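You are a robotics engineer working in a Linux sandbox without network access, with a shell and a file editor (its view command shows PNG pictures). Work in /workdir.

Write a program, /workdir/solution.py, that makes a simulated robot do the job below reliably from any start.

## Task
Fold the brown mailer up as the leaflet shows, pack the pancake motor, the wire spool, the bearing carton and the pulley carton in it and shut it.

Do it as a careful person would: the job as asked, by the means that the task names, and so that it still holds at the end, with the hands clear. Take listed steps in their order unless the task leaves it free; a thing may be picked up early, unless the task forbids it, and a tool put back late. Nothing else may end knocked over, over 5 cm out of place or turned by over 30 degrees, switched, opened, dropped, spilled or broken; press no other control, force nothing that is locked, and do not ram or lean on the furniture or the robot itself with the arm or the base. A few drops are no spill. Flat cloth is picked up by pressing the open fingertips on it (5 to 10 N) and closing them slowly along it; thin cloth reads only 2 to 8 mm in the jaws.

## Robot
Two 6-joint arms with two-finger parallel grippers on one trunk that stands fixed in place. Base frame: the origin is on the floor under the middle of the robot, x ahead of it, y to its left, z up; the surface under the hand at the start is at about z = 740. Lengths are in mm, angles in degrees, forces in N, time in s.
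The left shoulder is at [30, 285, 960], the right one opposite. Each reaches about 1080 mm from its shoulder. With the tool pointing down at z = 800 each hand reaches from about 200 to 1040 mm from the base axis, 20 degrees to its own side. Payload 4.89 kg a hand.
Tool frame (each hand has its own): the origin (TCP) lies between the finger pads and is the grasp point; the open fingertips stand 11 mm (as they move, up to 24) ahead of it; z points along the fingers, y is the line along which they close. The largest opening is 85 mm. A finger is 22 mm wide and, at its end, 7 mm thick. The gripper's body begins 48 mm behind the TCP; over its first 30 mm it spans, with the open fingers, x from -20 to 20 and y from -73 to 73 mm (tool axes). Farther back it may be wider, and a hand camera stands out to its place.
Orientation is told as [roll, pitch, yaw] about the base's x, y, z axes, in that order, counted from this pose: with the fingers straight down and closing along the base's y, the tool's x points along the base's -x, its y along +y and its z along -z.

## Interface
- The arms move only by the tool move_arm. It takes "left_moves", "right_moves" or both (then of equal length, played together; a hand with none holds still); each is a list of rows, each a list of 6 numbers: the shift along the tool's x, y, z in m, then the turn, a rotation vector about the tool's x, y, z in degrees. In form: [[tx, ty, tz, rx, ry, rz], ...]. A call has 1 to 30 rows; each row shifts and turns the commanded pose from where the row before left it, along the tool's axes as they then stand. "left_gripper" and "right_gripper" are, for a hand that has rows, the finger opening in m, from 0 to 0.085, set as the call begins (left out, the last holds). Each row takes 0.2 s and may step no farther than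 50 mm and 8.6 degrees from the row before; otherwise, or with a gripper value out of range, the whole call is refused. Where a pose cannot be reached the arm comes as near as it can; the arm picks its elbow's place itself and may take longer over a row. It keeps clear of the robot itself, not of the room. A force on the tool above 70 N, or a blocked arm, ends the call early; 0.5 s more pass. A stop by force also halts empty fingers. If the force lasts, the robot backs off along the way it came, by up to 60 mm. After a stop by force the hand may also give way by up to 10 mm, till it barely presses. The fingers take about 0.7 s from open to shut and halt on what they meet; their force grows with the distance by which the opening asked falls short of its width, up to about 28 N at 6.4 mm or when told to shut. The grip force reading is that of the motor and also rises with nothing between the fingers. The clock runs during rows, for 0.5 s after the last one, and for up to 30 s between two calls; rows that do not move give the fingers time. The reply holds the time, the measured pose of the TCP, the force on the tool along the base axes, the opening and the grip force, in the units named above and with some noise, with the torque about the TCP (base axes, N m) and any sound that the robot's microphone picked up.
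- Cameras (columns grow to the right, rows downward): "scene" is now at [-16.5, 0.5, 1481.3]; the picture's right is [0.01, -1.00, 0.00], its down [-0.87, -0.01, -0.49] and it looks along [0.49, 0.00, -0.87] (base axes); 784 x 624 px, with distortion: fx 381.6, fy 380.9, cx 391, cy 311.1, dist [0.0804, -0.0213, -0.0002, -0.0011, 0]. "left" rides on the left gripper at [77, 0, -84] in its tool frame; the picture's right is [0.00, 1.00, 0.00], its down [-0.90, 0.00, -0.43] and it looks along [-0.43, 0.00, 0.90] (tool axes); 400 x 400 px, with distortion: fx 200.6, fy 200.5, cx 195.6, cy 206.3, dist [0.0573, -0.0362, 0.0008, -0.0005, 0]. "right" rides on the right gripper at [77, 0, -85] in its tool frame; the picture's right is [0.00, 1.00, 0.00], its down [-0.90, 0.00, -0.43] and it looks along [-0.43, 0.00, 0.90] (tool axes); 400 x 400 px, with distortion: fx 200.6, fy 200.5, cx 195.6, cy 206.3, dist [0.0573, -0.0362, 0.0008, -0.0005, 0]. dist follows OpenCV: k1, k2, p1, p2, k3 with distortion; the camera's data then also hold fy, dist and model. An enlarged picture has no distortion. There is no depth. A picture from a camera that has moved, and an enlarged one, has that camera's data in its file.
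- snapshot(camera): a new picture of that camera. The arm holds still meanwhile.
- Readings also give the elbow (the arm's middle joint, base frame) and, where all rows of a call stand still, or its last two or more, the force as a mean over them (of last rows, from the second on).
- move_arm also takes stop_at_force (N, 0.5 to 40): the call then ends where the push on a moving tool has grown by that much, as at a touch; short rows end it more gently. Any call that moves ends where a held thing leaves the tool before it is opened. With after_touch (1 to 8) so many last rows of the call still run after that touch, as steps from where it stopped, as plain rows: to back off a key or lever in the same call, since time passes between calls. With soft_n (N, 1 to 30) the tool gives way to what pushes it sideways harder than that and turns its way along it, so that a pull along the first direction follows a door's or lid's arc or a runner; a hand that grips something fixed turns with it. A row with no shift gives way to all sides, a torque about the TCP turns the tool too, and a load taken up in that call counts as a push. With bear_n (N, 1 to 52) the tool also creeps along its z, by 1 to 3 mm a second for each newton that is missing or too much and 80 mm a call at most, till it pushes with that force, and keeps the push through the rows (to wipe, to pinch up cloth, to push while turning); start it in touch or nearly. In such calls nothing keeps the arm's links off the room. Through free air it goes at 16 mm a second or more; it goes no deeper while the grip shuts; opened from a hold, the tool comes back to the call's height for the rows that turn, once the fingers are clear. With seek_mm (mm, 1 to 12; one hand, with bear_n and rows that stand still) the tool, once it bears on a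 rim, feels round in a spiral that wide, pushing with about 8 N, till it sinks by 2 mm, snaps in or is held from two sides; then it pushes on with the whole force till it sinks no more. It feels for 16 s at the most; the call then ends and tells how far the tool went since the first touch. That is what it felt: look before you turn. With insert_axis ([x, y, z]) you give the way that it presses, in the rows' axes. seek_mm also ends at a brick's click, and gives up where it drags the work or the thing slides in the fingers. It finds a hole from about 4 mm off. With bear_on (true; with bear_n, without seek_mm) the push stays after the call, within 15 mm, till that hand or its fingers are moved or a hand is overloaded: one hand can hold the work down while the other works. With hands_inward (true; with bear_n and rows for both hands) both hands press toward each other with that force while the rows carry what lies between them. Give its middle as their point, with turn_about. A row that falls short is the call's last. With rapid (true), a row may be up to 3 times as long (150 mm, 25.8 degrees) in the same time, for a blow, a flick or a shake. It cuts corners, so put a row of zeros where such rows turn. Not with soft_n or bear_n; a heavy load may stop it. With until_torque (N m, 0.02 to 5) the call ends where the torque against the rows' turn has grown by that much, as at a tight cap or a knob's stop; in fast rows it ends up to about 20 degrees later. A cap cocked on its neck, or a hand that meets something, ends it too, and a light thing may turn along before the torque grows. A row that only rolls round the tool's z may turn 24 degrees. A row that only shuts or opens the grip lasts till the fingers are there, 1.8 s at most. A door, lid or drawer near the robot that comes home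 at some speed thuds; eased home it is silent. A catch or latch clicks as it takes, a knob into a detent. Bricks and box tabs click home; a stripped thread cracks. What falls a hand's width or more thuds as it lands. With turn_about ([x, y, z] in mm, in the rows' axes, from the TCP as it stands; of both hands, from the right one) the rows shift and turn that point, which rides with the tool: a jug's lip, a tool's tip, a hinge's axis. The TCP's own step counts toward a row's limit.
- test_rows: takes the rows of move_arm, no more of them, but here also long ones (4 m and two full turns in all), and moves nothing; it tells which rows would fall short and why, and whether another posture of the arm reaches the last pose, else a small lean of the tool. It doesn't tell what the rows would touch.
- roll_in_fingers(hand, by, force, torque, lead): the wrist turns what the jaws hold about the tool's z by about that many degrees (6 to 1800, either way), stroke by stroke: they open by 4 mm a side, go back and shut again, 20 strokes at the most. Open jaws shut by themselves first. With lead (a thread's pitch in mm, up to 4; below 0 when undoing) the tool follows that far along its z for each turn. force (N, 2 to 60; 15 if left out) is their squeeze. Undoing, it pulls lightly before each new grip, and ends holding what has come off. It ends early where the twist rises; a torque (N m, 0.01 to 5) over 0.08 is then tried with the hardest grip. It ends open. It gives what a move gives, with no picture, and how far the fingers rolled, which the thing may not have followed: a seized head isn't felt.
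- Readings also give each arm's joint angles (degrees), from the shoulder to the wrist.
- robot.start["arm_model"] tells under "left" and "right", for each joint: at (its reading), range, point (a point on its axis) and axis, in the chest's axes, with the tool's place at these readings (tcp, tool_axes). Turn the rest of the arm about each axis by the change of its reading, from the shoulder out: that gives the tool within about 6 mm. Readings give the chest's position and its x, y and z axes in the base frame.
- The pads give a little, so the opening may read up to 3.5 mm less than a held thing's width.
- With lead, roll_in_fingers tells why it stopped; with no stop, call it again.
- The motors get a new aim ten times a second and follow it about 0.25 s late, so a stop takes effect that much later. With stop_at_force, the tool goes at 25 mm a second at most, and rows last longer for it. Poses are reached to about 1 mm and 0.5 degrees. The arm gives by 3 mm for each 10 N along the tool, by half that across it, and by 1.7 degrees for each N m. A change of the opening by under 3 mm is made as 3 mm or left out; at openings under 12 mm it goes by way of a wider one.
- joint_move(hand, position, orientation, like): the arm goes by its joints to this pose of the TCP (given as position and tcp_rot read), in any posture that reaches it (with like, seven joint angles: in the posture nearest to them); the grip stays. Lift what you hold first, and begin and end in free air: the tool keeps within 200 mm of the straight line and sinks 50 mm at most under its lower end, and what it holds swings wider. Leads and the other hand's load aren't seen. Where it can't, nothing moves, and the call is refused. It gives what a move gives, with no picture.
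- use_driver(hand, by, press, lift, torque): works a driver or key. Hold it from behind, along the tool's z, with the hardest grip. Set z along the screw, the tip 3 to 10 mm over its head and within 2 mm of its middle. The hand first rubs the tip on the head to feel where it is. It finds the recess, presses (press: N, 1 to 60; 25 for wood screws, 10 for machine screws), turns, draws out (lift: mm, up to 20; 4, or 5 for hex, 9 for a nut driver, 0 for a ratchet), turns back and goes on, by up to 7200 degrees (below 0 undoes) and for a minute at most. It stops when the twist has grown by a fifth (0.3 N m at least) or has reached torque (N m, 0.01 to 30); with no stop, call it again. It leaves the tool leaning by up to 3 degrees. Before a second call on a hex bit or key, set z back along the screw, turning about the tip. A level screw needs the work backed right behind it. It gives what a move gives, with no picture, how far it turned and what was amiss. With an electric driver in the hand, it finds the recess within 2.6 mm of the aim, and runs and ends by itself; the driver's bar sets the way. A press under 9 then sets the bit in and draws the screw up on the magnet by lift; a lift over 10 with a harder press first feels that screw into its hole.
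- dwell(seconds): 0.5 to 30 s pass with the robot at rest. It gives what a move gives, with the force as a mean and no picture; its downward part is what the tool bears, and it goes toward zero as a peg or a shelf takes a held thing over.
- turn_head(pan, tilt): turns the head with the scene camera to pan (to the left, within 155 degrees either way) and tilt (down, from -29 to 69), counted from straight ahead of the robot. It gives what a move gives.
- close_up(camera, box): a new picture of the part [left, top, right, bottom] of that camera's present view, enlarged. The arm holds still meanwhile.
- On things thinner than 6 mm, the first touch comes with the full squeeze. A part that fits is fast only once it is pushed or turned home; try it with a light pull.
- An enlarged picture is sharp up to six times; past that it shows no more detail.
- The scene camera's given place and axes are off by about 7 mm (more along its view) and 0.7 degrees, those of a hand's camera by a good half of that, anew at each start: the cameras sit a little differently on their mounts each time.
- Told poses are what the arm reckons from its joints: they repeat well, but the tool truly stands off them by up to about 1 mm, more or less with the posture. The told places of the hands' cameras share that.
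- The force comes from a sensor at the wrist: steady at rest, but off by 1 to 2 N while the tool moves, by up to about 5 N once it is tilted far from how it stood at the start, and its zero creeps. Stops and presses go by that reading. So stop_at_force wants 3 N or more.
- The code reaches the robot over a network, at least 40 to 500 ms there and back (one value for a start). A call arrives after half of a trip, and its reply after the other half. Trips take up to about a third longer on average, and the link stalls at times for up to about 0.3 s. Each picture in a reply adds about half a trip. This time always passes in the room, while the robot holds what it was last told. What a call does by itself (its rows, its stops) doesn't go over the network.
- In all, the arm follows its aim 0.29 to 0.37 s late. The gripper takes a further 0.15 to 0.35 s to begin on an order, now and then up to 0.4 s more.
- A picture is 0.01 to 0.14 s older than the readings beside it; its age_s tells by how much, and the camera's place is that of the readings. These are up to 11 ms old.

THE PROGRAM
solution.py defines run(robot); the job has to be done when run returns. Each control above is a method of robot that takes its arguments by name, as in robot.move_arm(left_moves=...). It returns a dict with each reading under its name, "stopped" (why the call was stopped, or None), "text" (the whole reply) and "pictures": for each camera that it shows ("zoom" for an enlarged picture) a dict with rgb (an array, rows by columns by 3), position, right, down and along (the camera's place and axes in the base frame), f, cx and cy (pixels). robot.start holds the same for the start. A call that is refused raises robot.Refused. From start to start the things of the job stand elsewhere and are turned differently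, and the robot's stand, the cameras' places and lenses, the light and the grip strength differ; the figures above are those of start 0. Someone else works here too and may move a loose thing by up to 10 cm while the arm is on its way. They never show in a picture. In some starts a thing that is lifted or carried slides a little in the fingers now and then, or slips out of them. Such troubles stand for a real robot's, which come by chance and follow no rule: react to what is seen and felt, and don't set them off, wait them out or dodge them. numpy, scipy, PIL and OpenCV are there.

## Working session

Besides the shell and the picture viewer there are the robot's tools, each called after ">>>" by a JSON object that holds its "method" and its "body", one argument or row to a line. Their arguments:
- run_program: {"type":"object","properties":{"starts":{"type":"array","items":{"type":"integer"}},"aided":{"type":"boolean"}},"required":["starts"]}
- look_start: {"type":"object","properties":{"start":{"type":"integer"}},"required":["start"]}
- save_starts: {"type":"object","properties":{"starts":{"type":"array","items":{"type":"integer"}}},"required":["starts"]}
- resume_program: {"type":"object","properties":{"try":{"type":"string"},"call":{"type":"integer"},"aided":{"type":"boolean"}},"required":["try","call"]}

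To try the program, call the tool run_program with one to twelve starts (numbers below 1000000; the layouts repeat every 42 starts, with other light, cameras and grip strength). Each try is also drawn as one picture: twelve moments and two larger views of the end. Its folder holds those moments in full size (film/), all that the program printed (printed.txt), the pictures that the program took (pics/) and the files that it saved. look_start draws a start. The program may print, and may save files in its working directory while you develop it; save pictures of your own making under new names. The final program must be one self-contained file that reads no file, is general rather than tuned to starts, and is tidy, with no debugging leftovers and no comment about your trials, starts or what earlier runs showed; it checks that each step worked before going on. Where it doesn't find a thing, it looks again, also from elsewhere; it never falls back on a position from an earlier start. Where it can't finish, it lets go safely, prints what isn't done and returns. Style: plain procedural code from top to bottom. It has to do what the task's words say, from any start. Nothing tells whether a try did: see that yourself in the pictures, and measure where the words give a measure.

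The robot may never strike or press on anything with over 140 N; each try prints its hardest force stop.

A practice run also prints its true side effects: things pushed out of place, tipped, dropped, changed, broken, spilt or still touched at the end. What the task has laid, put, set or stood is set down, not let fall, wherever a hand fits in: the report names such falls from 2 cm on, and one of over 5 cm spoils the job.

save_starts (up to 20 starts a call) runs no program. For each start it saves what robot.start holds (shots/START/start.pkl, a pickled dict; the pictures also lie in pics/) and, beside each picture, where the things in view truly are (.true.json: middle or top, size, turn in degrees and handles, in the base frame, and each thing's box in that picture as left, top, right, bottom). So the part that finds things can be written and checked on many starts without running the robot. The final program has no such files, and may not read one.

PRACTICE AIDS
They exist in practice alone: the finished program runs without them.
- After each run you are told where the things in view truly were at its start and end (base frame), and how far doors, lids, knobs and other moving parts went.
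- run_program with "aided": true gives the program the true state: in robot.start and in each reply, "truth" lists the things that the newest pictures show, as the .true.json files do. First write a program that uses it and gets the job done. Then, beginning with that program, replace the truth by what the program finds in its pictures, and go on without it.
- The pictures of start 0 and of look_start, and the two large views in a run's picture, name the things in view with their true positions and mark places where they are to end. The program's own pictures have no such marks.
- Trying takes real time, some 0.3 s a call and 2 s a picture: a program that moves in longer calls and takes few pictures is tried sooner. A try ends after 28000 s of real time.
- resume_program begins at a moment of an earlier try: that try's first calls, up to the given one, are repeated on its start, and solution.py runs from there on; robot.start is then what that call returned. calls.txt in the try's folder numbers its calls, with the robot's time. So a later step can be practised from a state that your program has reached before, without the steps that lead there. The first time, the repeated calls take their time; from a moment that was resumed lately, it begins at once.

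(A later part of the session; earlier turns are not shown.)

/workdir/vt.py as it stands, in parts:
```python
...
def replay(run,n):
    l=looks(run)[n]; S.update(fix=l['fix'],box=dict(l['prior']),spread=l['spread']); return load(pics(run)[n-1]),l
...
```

View /workdir/tmp/s.png

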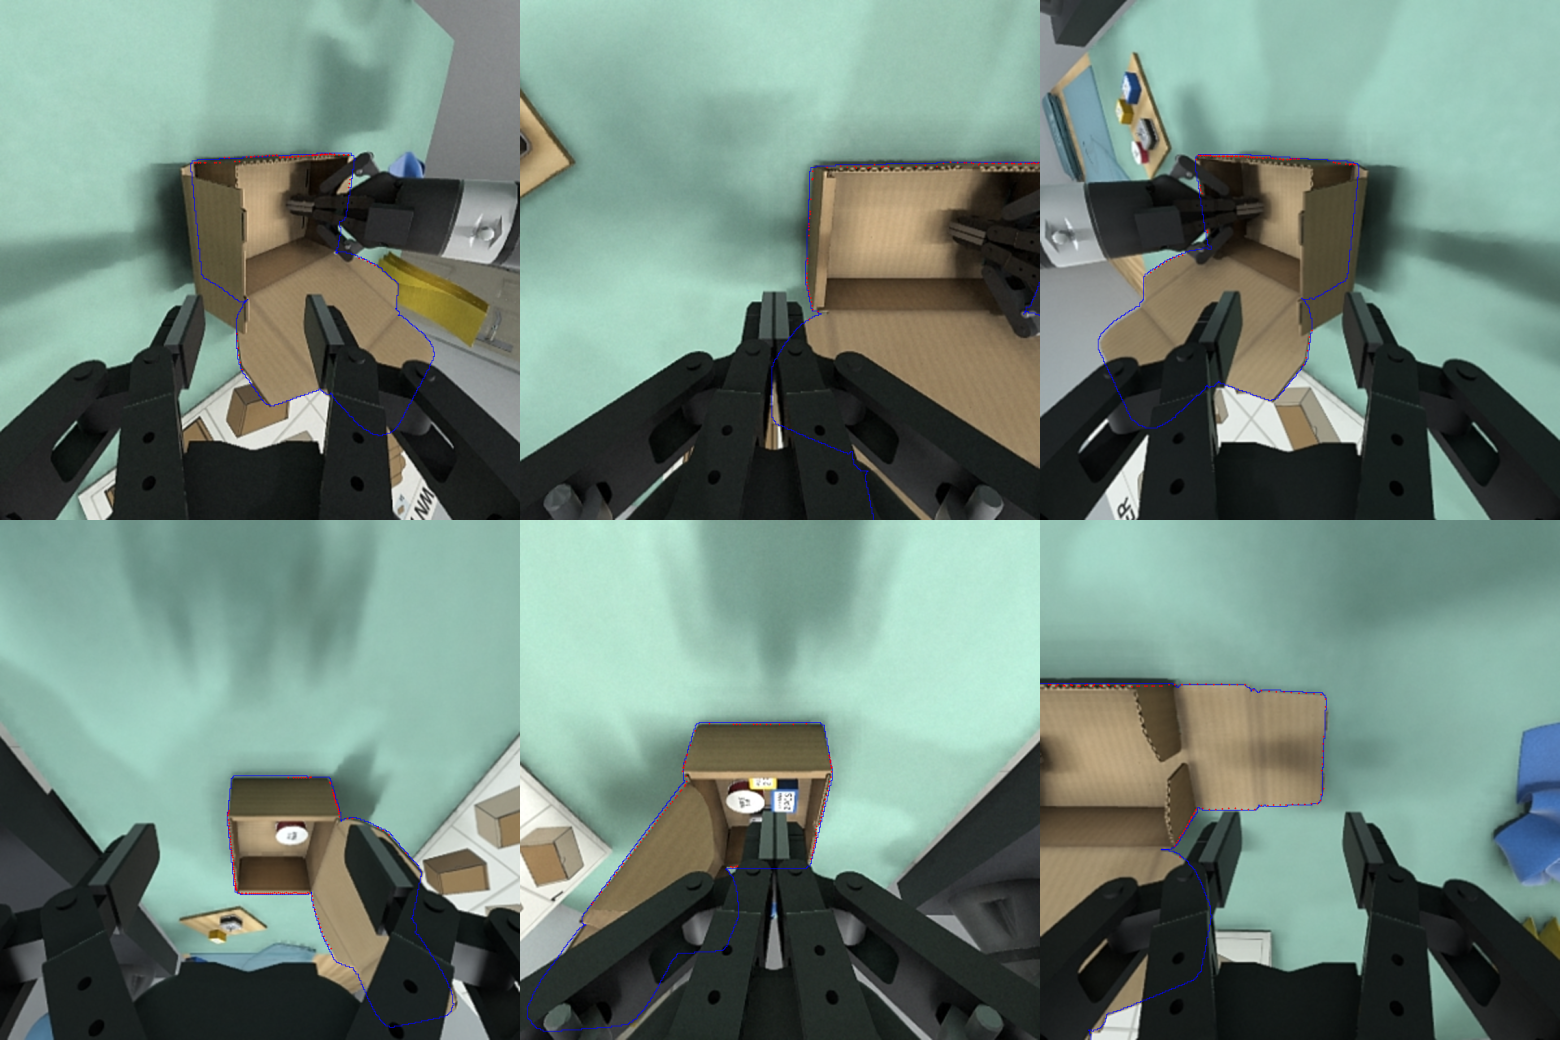

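```bash
cd /workdir; python3 - <<'E'
exec(open('/workdir/vt.py').read())
def pr(n,pts):
    v,l=replay('031_start8',n)
    for name,(x,y) in pts.items():
        x,y=int(x%520*400/520),int(y%520*400/520); print(n,name,'red %.2f blue %.2f warm %.2f light %.0f'%(v['red'][y,x],v['blue'][y,x],v['red'][y,x]-v['blue'][y,x],v['light'][y,x]))
pr(22,{'flap':(215,240),'outer':(190,230),'shadow':(175,220),'shadow2':(180,200),'inside':(270,200),'lid':(290,320),'finger':(130,400),'mat':(100,100),'leaf':(290,420),'back':(290,260)})
pr(23,{'outer':(815,240),'shadow':(800,240),'front':(900,165),'fsh':(900,157)})
pr(34,{'outer':(280,795),'shadow':(280,770),'sh2':(345,790),'lid':(340,860)})
pr(51,{'outer':(760,745),'shadow':(760,716),'lid':(660,860)})
E
```

```text
22 flap red 0.30 blue -0.29 warm 0.59 light 88
22 outer red 0.26 blue -0.22 warm 0.47 light 74
22 shadow red -0.02 blue -0.02 warm 0.00 light 39
22 shadow2 red -0.04 blue -0.03 warm -0.01 light 39
22 inside red 0.37 blue -0.17 warm 0.54 light 159
22 lid red 0.37 blue -0.18 warm 0.55 light 138
22 finger red 0.10 blue 0.04 warm 0.07 light 37
22 mat red 0.00 blue -0.00 warm 0.00 light 210
22 leaf red 0.23 blue 0.05 warm 0.18 light 224
22 back red 0.44 blue -0.24 warm 0.68 light 90
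23 outer red 0.31 blue -0.24 warm 0.55 light 78
23 shadow red -0.01 blue -0.03 warm 0.02 light 93
23 front red 0.17 blue -0.17 warm 0.34 light 77
23 fsh red 0.01 blue -0.00 warm 0.01 light 147
34 outer red 0.30 blue -0.28 warm 0.58 light 79
34 shadow red -0.01 blue 0.00 warm -0.01 light 158
34 sh2 red -0.01 blue -0.03 warm 0.02 light 97
34 lid red 0.37 blue -0.17 warm 0.54 light 148
51 outer red 0.31 blue -0.27 warm 0.57 light 92
51 shadow red -0.01 blue -0.00 warm -0.00 light 173
51 lid red 0.35 blue -0.25 warm 0.59 light 113
```

```bash
cd /workdir && wc -l m1.py m2.py dev.py && cat m1.py
```

```text
  446 m1.py
  401 m2.py
   56 dev.py
  903 total
"""Folds a roll-end tuck-top mailer with two arms, packs four spares in it and shuts it.

Places on the mailer are told in its own frame: u to the right, v toward the lid, w up from the table.
Directions in the plane are degrees from u. A pose is (x, y, z, heading of the camera's side, lean toward x,
lean toward y) in the base frame. Folded card springs back by two fifths, so every crease is bent well past
the angle that it is to keep.
"""
import re

import cv2
import numpy as np
from scipy.ndimage import map_coordinates
from scipy.spatial.transform import Rotation

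L, R = HANDS = 'left', 'right'
SIDE = {L: -1, R: 1}
OTHER = {L: R, R: L}
TABLE = 740
PARK = {L: (440, 450, 970, -270, 0, 0), R: (430, -120, 970, -90, 0, 0)}
NEAR, FAR = (305, 205, -90), (455, 205, -90)  # where the mailer has room behind it, and in front of it
TRIES = 3
S = {}  # the robot, its last reply, the commanded poses and what is known of the mailer and the cameras


# ---------------------------------------------------------------- geometry

def vec(*x):
    return np.array(x, float)


def cs(deg):
    return vec(np.cos(np.radians(deg)), np.sin(np.radians(deg)))


def turned(axis, deg):
    c, s = cs(deg)
    x, y, z = axis
    return c * np.eye(3) + s * np.array([[0, -z, y], [z, 0, -x], [-y, x, 0]]) + (1 - c) * np.outer(axis, axis)


def rz(deg):
    return turned((0, 0, 1), deg)


def wrapped(deg, near, period=360):
    return near + (deg - near + period / 2) % period - period / 2


def attitude(pose):
    """The tool's axes at a pose, as columns."""
    return Rotation.from_rotvec([-pose[5], pose[4], 0], degrees=True).as_matrix() @ rz(pose[3]) @ np.diag([1., -1, -1])


def as_pose(position, axes, heading):
    """The pose with these tool axes whose heading lies nearest to the given one."""
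    up = -axes[:, 2]
    lean = up[:2] / max(np.hypot(*up[:2]), 1e-9) * np.degrees(np.arccos(np.clip(up[2], -1, 1)))
    x = Rotation.from_rotvec([lean[1], -lean[0], 0], degrees=True).apply(axes[:, 0])
    return vec(*position, wrapped(np.degrees(np.arctan2(x[1], x[0])), heading), *lean)


def box_frame():
    return S['box']['x'], S['box']['y'], S['box']['yaw']


def local(point):
    x, y, yaw = box_frame()
    return (point - vec(x, y, TABLE)) @ rz(yaw)


def at(point, cam, lean=(0, 0), spot=(0, 0, 24), tilt=0, frame=None):
    """The pose that puts a spot of the tool (by default the shut fingertips) at a point of the mailer's frame.

    cam: direction of the camera's side; lean: direction and angle; tilt: a further lean toward the robot.
    """
    x, y, yaw = frame or box_frame()
    axes = rz(yaw) @ turned((1, 0, 0), tilt) @ attitude((0, 0, 0, cam, *(cs(lean[0]) * lean[1])))
    return as_pose(vec(x, y, TABLE) + rz(yaw) @ vec(*point) - axes @ vec(*spot), axes, cam + yaw)


def moved(pose, shift):
    return pose + vec(*(rz(S['box']['yaw']) @ vec(*shift)), 0, 0, 0)


def tip(opening):
    """How far the fingertips stand ahead of the TCP."""
    return np.sqrt(57.5 ** 2 - (opening / 2 - 5.7) ** 2) - 33.2


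def pad(cam, toward, opening, back=0):
    """The end of the pad of the finger that stands in this direction from the tool's middle."""
    return 0, opening / 2 * np.sign(cs(cam - 90) @ cs(toward)), tip(opening) + back


def flank(cam, toward):
    """The outer edge of the shut fingertips in this direction."""
    return 0, 6.5 * np.sign(cs(cam - 90) @ cs(toward)), 24


def bulge(direction, cam, lean, tilt=0):
    """How far the shut fingertips stand out from their middle in a direction."""
    corners = np.array([(x, s * y, z) for x in (-11, 11) for s in (-1, 1) for y, z in ((6.5, 0), (13, -6))])
    return (corners @ attitude(at((0, 0, 0), cam, lean, tilt=tilt, frame=(0, 0, 0))).T @ direction).max()


def arc(crease, out, angle, radius, behind=0):
    """A point on a flap that has been raised from the table by an angle, or so far behind it."""
    c, s = cs(angle)
    return vec(*(vec(*crease) + cs(out) * (radius * c + behind * s)), 1.5 + radius * s - behind * c)


def on_lid(u, along, inside, opening):
    """A point of the lid, counted from its hinge, when it stands open by an angle."""
    c, s = cs(opening)
    return vec(u, 56.5 - along * c - inside * s, 59.5 + along * s - inside * c)


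# ---------------------------------------------------------------- moving

def measured(hand, heading):
    axes = Rotation.from_euler('xyz', S['reply'][hand + '_tcp_rot'], degrees=True).as_matrix() @ np.diag([-1., 1, -1])
    return as_pose(S['reply'][hand + '_position'], axes, heading)


def force(hand):
    return vec(*S['reply'][hand + '_contact_force']) @ rz(S['box']['yaw'])


def gap(hand):
    return S['reply'][hand + '_opening']


def row(a, b):
    axes = attitude(a)
    turn = Rotation.from_matrix(axes.T @ attitude(b)).as_rotvec(degrees=True)
    return np.r_[axes.T @ (b[:3] - a[:3]) / 1000, turn].tolist()


def go(paths, grip=None, step=45, wait=0):
    """Move hands through their poses together, in rows of at most `step` mm, then stand for `wait` rows."""
    grip = grip or {}
    paths = {h: np.atleast_2d(paths.get(h, S['cmd'][h])) for h in HANDS if h in paths or h in grip}
    plan = [dict(S['cmd'])]
    for i in range(max(map(len, paths.values()))):
        start = plan[-1]
        ways = {h: path[min(i, len(path) - 1)] - start[h] for h, path in paths.items()}
        rows = max(max(np.linalg.norm(w[:3]) / step, np.linalg.norm(w[3:]) / 8.2, 1) for w in ways.values())
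        rows = int(np.ceil(rows - 1e-6))
        plan += [{**start, **{h: start[h] + w * k / rows for h, w in ways.items()}} for k in range(1, rows + 1)]
    plan = plan[1:] + plan[-1:] * wait
    orders = {h + '_gripper': opening / 1000 for h, opening in grip.items()}
    while plan:
        part = [S['cmd']] + plan[:30]
        moves = {h + '_moves': [row(a[h], b[h]) for a, b in zip(part, part[1:])] for h in paths}
        reply = S['reply'] = S['robot'].move_arm(**moves, **orders)
        S['clicks'] += str(reply.get('heard')).count('click')
        if not reply['stopped']:
            S['cmd'], plan = dict(part[-1]), plan[30:]
            continue
        for h in HANDS:
            if h in paths or np.linalg.norm(force(h)) < 8:
                S['cmd'][h] = measured(h, S['cmd'][h][3])
        if 'left the tool' not in reply['text']:
            raise RuntimeError('a hand met something')
        rest = plan[min(int(re.search(r'stopped in row (\d+)', reply['text'])[1]), len(plan)) - 1:]
        return go({h: [poses[h] for poses in rest] for h in HANDS}, grip)


def shift(hand, by, **options):
    go({hand: moved(S['cmd'][hand], by)}, **options)


def dwell(seconds):
    S['reply'] = S['robot'].dwell(seconds=seconds)


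def park(*hands):
    go({h: moved(S['cmd'][h], (0, 0, max(0, TABLE + 175 - S['cmd'][h][2]))) for h in hands})
    go({h: PARK[h] for h in hands})


def let_go():
    """Free both hands of the card, draw them back along their fingers and park them."""
    pinching = {h: 30 for h in HANDS if 1.5 < gap(h) < 20}
    if pinching:
        go({}, pinching, wait=2)
    go({h: S['cmd'][h] - vec(*attitude(S['cmd'][h])[:, 2], 0, 0, 0) * 90 for h in HANDS}, step=25)
    park(L, R)


def require(condition, trouble):
    if not condition:
        raise RuntimeError(trouble)


# ---------------------------------------------------------------- the mailer's shape

def mirrored(half):
    return half + [(-u, v) for u, v in half[::-1]]


def blank():
    """Each panel's parent, a point of its crease, its direction from the crease, and its outline when flat."""
    panels = {
        'base': (None, (0, 0), 0, mirrored([(93.3, -56.5), (93.3, 56.5)])),
        'front': ('base', (0, -56.5), -90, mirrored([(90, -114.5), (90, -56.5)])),
        'back': ('base', (0, 56.5), 90, mirrored([(90, 56.5), (90, 114.5)])),
        'lid': ('back', (0, 114.5), 90, mirrored([(82, 114.5), (82, 224)])),
        'tuck': ('lid', (0, 224), 90, mirrored([(77, 224), (77, 256), (71.5, 269), (56, 275.6)])),
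    }
    ear = [(90, 58), (138, 58), (142, 62), (142, 97.5), (117, 110.3), (90, 112.4)]
    wing = [(82, 117), (96, 121), (109, 130.5), (118, 142), (131, 163), (131, 199), (82, 217)]
    for side, su in SIDE.items():
        for name, parent, crease, outline in (
                ('front ear', 'front', 90, [(u, -v) for u, v in ear]),
                ('back ear', 'back', 90, ear),
                ('wing', 'lid', 82, wing),
                ('outer', 'base', 93.3, [(93.3, -57.5), (151.3, -57.5), (151.3, 57.5), (93.3, 57.5)]),
                ('top', side + ' outer', 151.3, [(151.3, -54), (158, -54), (158, 54), (151.3, 54)]),
                ('inner', side + ' top', 158, [(158, -54), (213.9, -50.7), (213.9, 50.7), (158, 54)])):
            panels[f'{side} {name}'] = parent, (su * crease, 0), 90 - 90 * su, [(su * u, v) for u, v in outline]
    return panels


def outline_samples():
    """Points along every panel's outline: their places, the direction of the edge, and the panel's number."""
    points, tangents, owners = [], [], []
    for number, (_, _, _, outline) in enumerate(PANELS.values()):
        corners = np.array([(u, v, 0.) for u, v in outline])
        for a, b in zip(corners, np.roll(corners, -1, axis=0)):
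            length = np.linalg.norm(b - a)
            count = max(1, int(length / 6))
            points += [a + (b - a) * (k + .5) / count for k in range(count)]
            tangents += [(b - a) / length] * count
            owners += [number] * count
    return np.array(points), np.array(tangents), np.array(owners)


PANELS = blank()
POINTS, TANGENTS, OWNERS = outline_samples()
FACES = POINTS - (0, 0, 1.5), POINTS + (0, 0, 1.5)


def placed(box, points, owners=OWNERS):
    """Where points of the flat blank lie in the base frame, given the box's place and crease angles."""
    turns, shifts = {None: rz(box['yaw'])}, {None: vec(box['x'], box['y'], TABLE + 1.5)}
    for name, (parent, crease, out, _) in PANELS.items():
        fold = turned(vec(*cs(out - 90), 0), box[name]) if box.get(name) else np.eye(3)
        turns[name] = turns[parent] @ fold
        shifts[name] = shifts[parent] + turns[parent] @ (vec(*crease, 0) - fold @ vec(*crease, 0))
    turns, shifts = (np.array([table[name] for name in PANELS]) for table in (turns, shifts))
    return np.einsum('nij,nj->ni', turns[owners], points) + shifts[owners]


def expect(angles, spread=0):
    """Note the angles that creases should now have, and by how much they may differ."""
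    S['box'].update(angles)
    S['spread'].update(dict.fromkeys(angles, spread))


# ---------------------------------------------------------------- seeing

def project(view, points):
    """The pixels of base-frame points; not a number for those far outside the picture."""
    x, y, z = (np.subtract(points, view['position']) @ view[axis] for axis in ('right', 'down', 'along'))
    z = np.where(z > np.hypot(x, y) / 1.7, z, np.nan)
    x, y = x / z, y / z
    k1, k2, p1, p2, k3 = view['dist']
    r2 = x * x + y * y
    gain = 1 + k1 * r2 + k2 * r2 ** 2 + k3 * r2 ** 3
    x, y = x * gain + 2 * p1 * x * y + p2 * (r2 + 2 * x * x), y * gain + p1 * (r2 + 2 * y * y) + 2 * p2 * x * y
    return np.stack([x * view['f'] + view['cx'], y * view['fy'] + view['cy']], axis=-1)


def unproject(view, pixels, height):
    """The (x, y) at which the rays of pixels pass a height."""
    lens = np.array([[view['f'], 0, view['cx']], [0, view['fy'], view['cy']], [0, 0, 1]])
    flat = cv2.undistortPoints(np.reshape(pixels, (-1, 1, 2)).astype(float), lens, np.array(view['dist']))[:, 0]
    rays = flat @ [view['right'], view['down']] + view['along']
    return (view['position'] + rays * (height - view['position'][2]) / rays[:, 2:])[:, :2]


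def corrected(view, fix):
    """The view with its camera shifted along, and turned about, its own axes."""
    axes = np.array([view['right'], view['down'], view['along']])
    right, down, along = Rotation.from_rotvec(fix[3:], degrees=True).as_matrix() @ axes
    return {**view, 'position': view['position'] + fix[:3] @ axes, 'right': right, 'down': down, 'along': along}


def analysed(view, camera):
    """The view with its colours told against those of the mat, which takes out the camera's colour cast."""
    rgb = view['rgb'].astype(np.float32)
    red, light, blue = cv2.split(cv2.GaussianBlur(rgb, (0, 0), 1) + 4)
    red, blue = np.log(red / light), np.log(blue / light)
    green = (red < -.08) & (red > -.45) & (blue < .03) & (light > 50)
    if green.sum() > 2000:
        S['tint'][camera] = np.median(red[green]), np.median(blue[green])
    tint = S['tint'].get(camera, (-.23, -.09))
    red, blue = red - tint[0], blue - tint[1]
    return {**corrected(view, S['fix'][camera]), 'red': red, 'blue': blue, 'light': light,
            'mat': (red < .11) & (np.abs(blue) < .14) & (light > 30),
            'card': (red > .3) & (blue < -.06) & (blue > -.6),
            'greenness': cv2.GaussianBlur(rgb[..., 1] - rgb[..., 0] * np.exp(-tint[0] - .39), (0, 0), .7)}


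def picture(camera):
    return analysed(S['robot'].snapshot(camera=camera)['pictures'][camera], camera)


def sample(image, pixels, order=0):
    pixels = np.nan_to_num(pixels, nan=-9)
    return map_coordinates(image.astype(np.float32), [pixels[..., 1], pixels[..., 0]], order=order)


def silhouette(view, box):
    body = np.zeros(view['mat'].shape, np.uint8)
    faces = np.array([project(view, placed(box, face)) for face in FACES])
    seen = np.isfinite(faces).all(axis=(0, 2))
    for number in np.unique(OWNERS[seen]):
        corners = faces[:, seen & (OWNERS == number)].reshape(-1, 2)
        cv2.fillConvexPoly(body, cv2.convexHull((corners * 8).astype(np.int32)), 1, shift=3)
    return body


def outline_matches(view, box, reach):
    """Points of the mailer's silhouette, each with the place near it where the picture passes from card to mat."""
    under, over, ahead = (project(view, placed(box, points)) for points in (*FACES, FACES[1] + TANGENTS))
    seen = np.isfinite(under + over + ahead).all(axis=1)
    normals = (ahead - over)[:, ::-1] * (1, -1) / np.linalg.norm(ahead - over, axis=1, keepdims=True)
    for number in np.unique(OWNERS[seen]):
        own = seen & (OWNERS == number)
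        normals[own] *= np.sign(np.sum((over[own] - over[own].mean(axis=0)) * normals[own], axis=1))[:, None]
    upper = np.sum((over - under) * normals, axis=1, keepdims=True) > 0
    points, pixels = np.where(upper, FACES[1], FACES[0]), np.where(upper, over, under)
    body = silhouette(view, box)
    free = seen & (sample(body, pixels + 2 * normals) + sample(body, pixels + 5 * normals) == 0)
    steps = np.arange(-reach - 4, reach + 4.1, .5)
    lines = pixels[:, None] + steps[:, None] * normals[:, None]
    green, mat, card = sample(view['greenness'], lines, 1), sample(view['mat'], lines) > 0, sample(view['card'], lines) > 0
    rise, steps = green[:, 9:-7] - green[:, 7:-9], steps[8:-8]
    before, after = np.roll(rise, 1, axis=1), np.roll(rise, -1, axis=1)
    edges = mat[:, 14:-2] & (card[:, 3:-13] | card[:, :-16]) & (rise > 3) & (rise >= before) & (rise > after)
    edges[:, [0, -1]] = False
    best = np.arange(len(rise)), np.argmax(edges * rise * (1 - .5 * np.abs(steps) / reach), axis=1)
    offsets = (steps + .25 * (after - before) / np.maximum(2 * rise - before - after, 1e-3))[best]
    found = free & edges[best]
    shown = free & (mat | card)[:, [0, -1]].all(axis=1)
    return points[found], OWNERS[found], (pixels + offsets[:, None] * normals)[found], normals[found], np.sum(shown | found)


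def fit(views, box, spread, mount=0., reaches=(14, 8, 4, 2.5)):
    """Fit the box's entries named in `spread`, and the camera's mount, to the outline that the views show.

    Gives the box, the mount's correction and the share of the outline that lies where it should.
    """
    start = np.r_[[box[name] for name in spread], np.zeros(6 if mount else 0)]
    sigma = np.r_[list(spread.values()), mount * vec(1, 1, 1, .12, .12, .12)][:len(start)]

    def unpacked(x):
        return {**box, **dict(zip(spread, x))}, [corrected(view, x[-6:]) if mount else view for view in views]

    def misses(x):
        now, seen = unpacked(x)
        return np.nan_to_num(np.concatenate([np.sum((project(view, placed(now, points, owners)) - edge) * normals, axis=1)
                                             for view, (points, owners, edge, normals, _) in zip(seen, matches)]))

    x = start.copy()
    for reach in reaches:
        now, seen = unpacked(x)
        matches = [outline_matches(view, now, reach) for view in seen]
        for _ in range(3):
            miss = misses(x)
            slopes = np.stack([(misses(x + step) - miss) * 100 for step in np.eye(len(x)) / 100], axis=1)
            weights = 1 / (1 + (miss * 4 / reach) ** 2)
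            x -= np.linalg.solve(slopes.T * weights @ slopes + np.diag(sigma ** -2.),
                                 slopes.T @ (weights * miss) + (x - start) / sigma ** 2)
    return unpacked(x)[0], x[-6:], np.sum(np.abs(misses(x)) < 1.5) / max(sum(match[4] for match in matches), 40)


def search(view, box, reach=120, turn=40):
    """The place and turn near the box's at which it covers most card and least mat."""
    middles = np.array([POINTS[OWNERS == number].mean(axis=0) for number in range(len(PANELS))])[OWNERS]
    inside = (POINTS + (middles - POINTS) * np.resize((.15, .6), len(POINTS))[:, None])[::3]
    worth = cv2.GaussianBlur(view['card'] - 2 * view['mat'].astype(np.float32), (0, 0), 2)
    shifts = np.array([(dx, dy, 0) for dx in range(-reach, reach + 1, 8) for dy in range(-reach, reach + 1, 8)])
    yaws = box['yaw'] + np.arange(-turn, turn + 1, 5)
    scores = np.array([sample(worth, project(view, placed({**box, 'yaw': yaw}, inside, OWNERS[::3]) + shifts[:, None])).sum(axis=1)
                       for yaw in yaws])
    i, j = np.unravel_index(scores.argmax(), scores.shape)
    return {**box, 'x': box['x'] + shifts[j, 0], 'y': box['y'] + shifts[j, 1], 'yaw': yaws[i]}


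def likeliest(view, box, name, low, high):
    """The angle of a crease at which the mailer covers most card and least mat; in doubt, the expected one."""
    angles = np.r_[box[name], np.arange(low, high + 1, 4)]
    worth = view['card'].astype(int) - view['mat']
    scores = [np.sum(worth * silhouette(view, {**box, name: angle})) - 3 * abs(angle - box[name]) for angle in angles]
    return angles[np.argmax(scores)]


def match(view, doubts):
    """The box as a view shows it, and how well that fits. `doubts` gives ranges for creases that may have failed."""
    spread = {name: width for name, width in S['spread'].items() if width}
    results = []
    for wide in (False, True):
        box, _, quality = fit([view], search(view, S['box']) if wide else S['box'], spread)
        if doubts:
            for name, (low, high) in doubts.items():
                box[name] = likeliest(view, box, name, low, high)
            box, _, quality = fit([view], box, spread)
        results.append((quality, box))
        if quality > .75:
            break
    return max(results, key=lambda result: result[0])


def look(hand, doubts=None):
    """Bring the mailer's place and angles up to date from a hand's camera; if need be, from higher up."""
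    pose = S['cmd'][hand]
    for rise in (0, 60, 120):
        if rise:
            go({hand: moved(pose, (0, 0, rise))})
        quality, box = match(picture(hand), doubts)
        if quality > .55:
            S['box'] = box
            return
    raise RuntimeError('the mailer was not where it should be')


def find_mailer():
    """Find the blank from the head; then each hand views it from three sides, which also shows how its camera sits."""
    view = picture('scene')
    box, _, quality = fit([view], search(view, S['box'], 200, 55), {'x': 20, 'y': 20, 'yaw': 10}, reaches=(6, 3))
    require(quality > .4, 'the flat mailer was not seen')
    S['box'] = box
    for hand in HANDS:
        su, views, frame = SIDE[hand], [], (*at((0, 50, 0), 0)[:2], -90)
        for point, cam in (((-60 * su, -10, 150), -90 - 85 * su), ((0, 20, 200), -90), ((60 * su, -10, 150), -90 + 90 * su)):
            go({hand: at(point, cam, frame=frame)}, {hand: 85}, wait=1)
            views.append(picture(hand))
        box, fix, quality = fit(views, S['box'], {'x': 20, 'y': 20, 'yaw': 5}, 4., (24, 12, 6, 3, 2.5))
        require(quality > .75, 'the views of the mailer did not agree')
        S['box'], S['fix'][hand] = box, S['fix'][hand] + fix
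        if hand == L:
            park(L)
```

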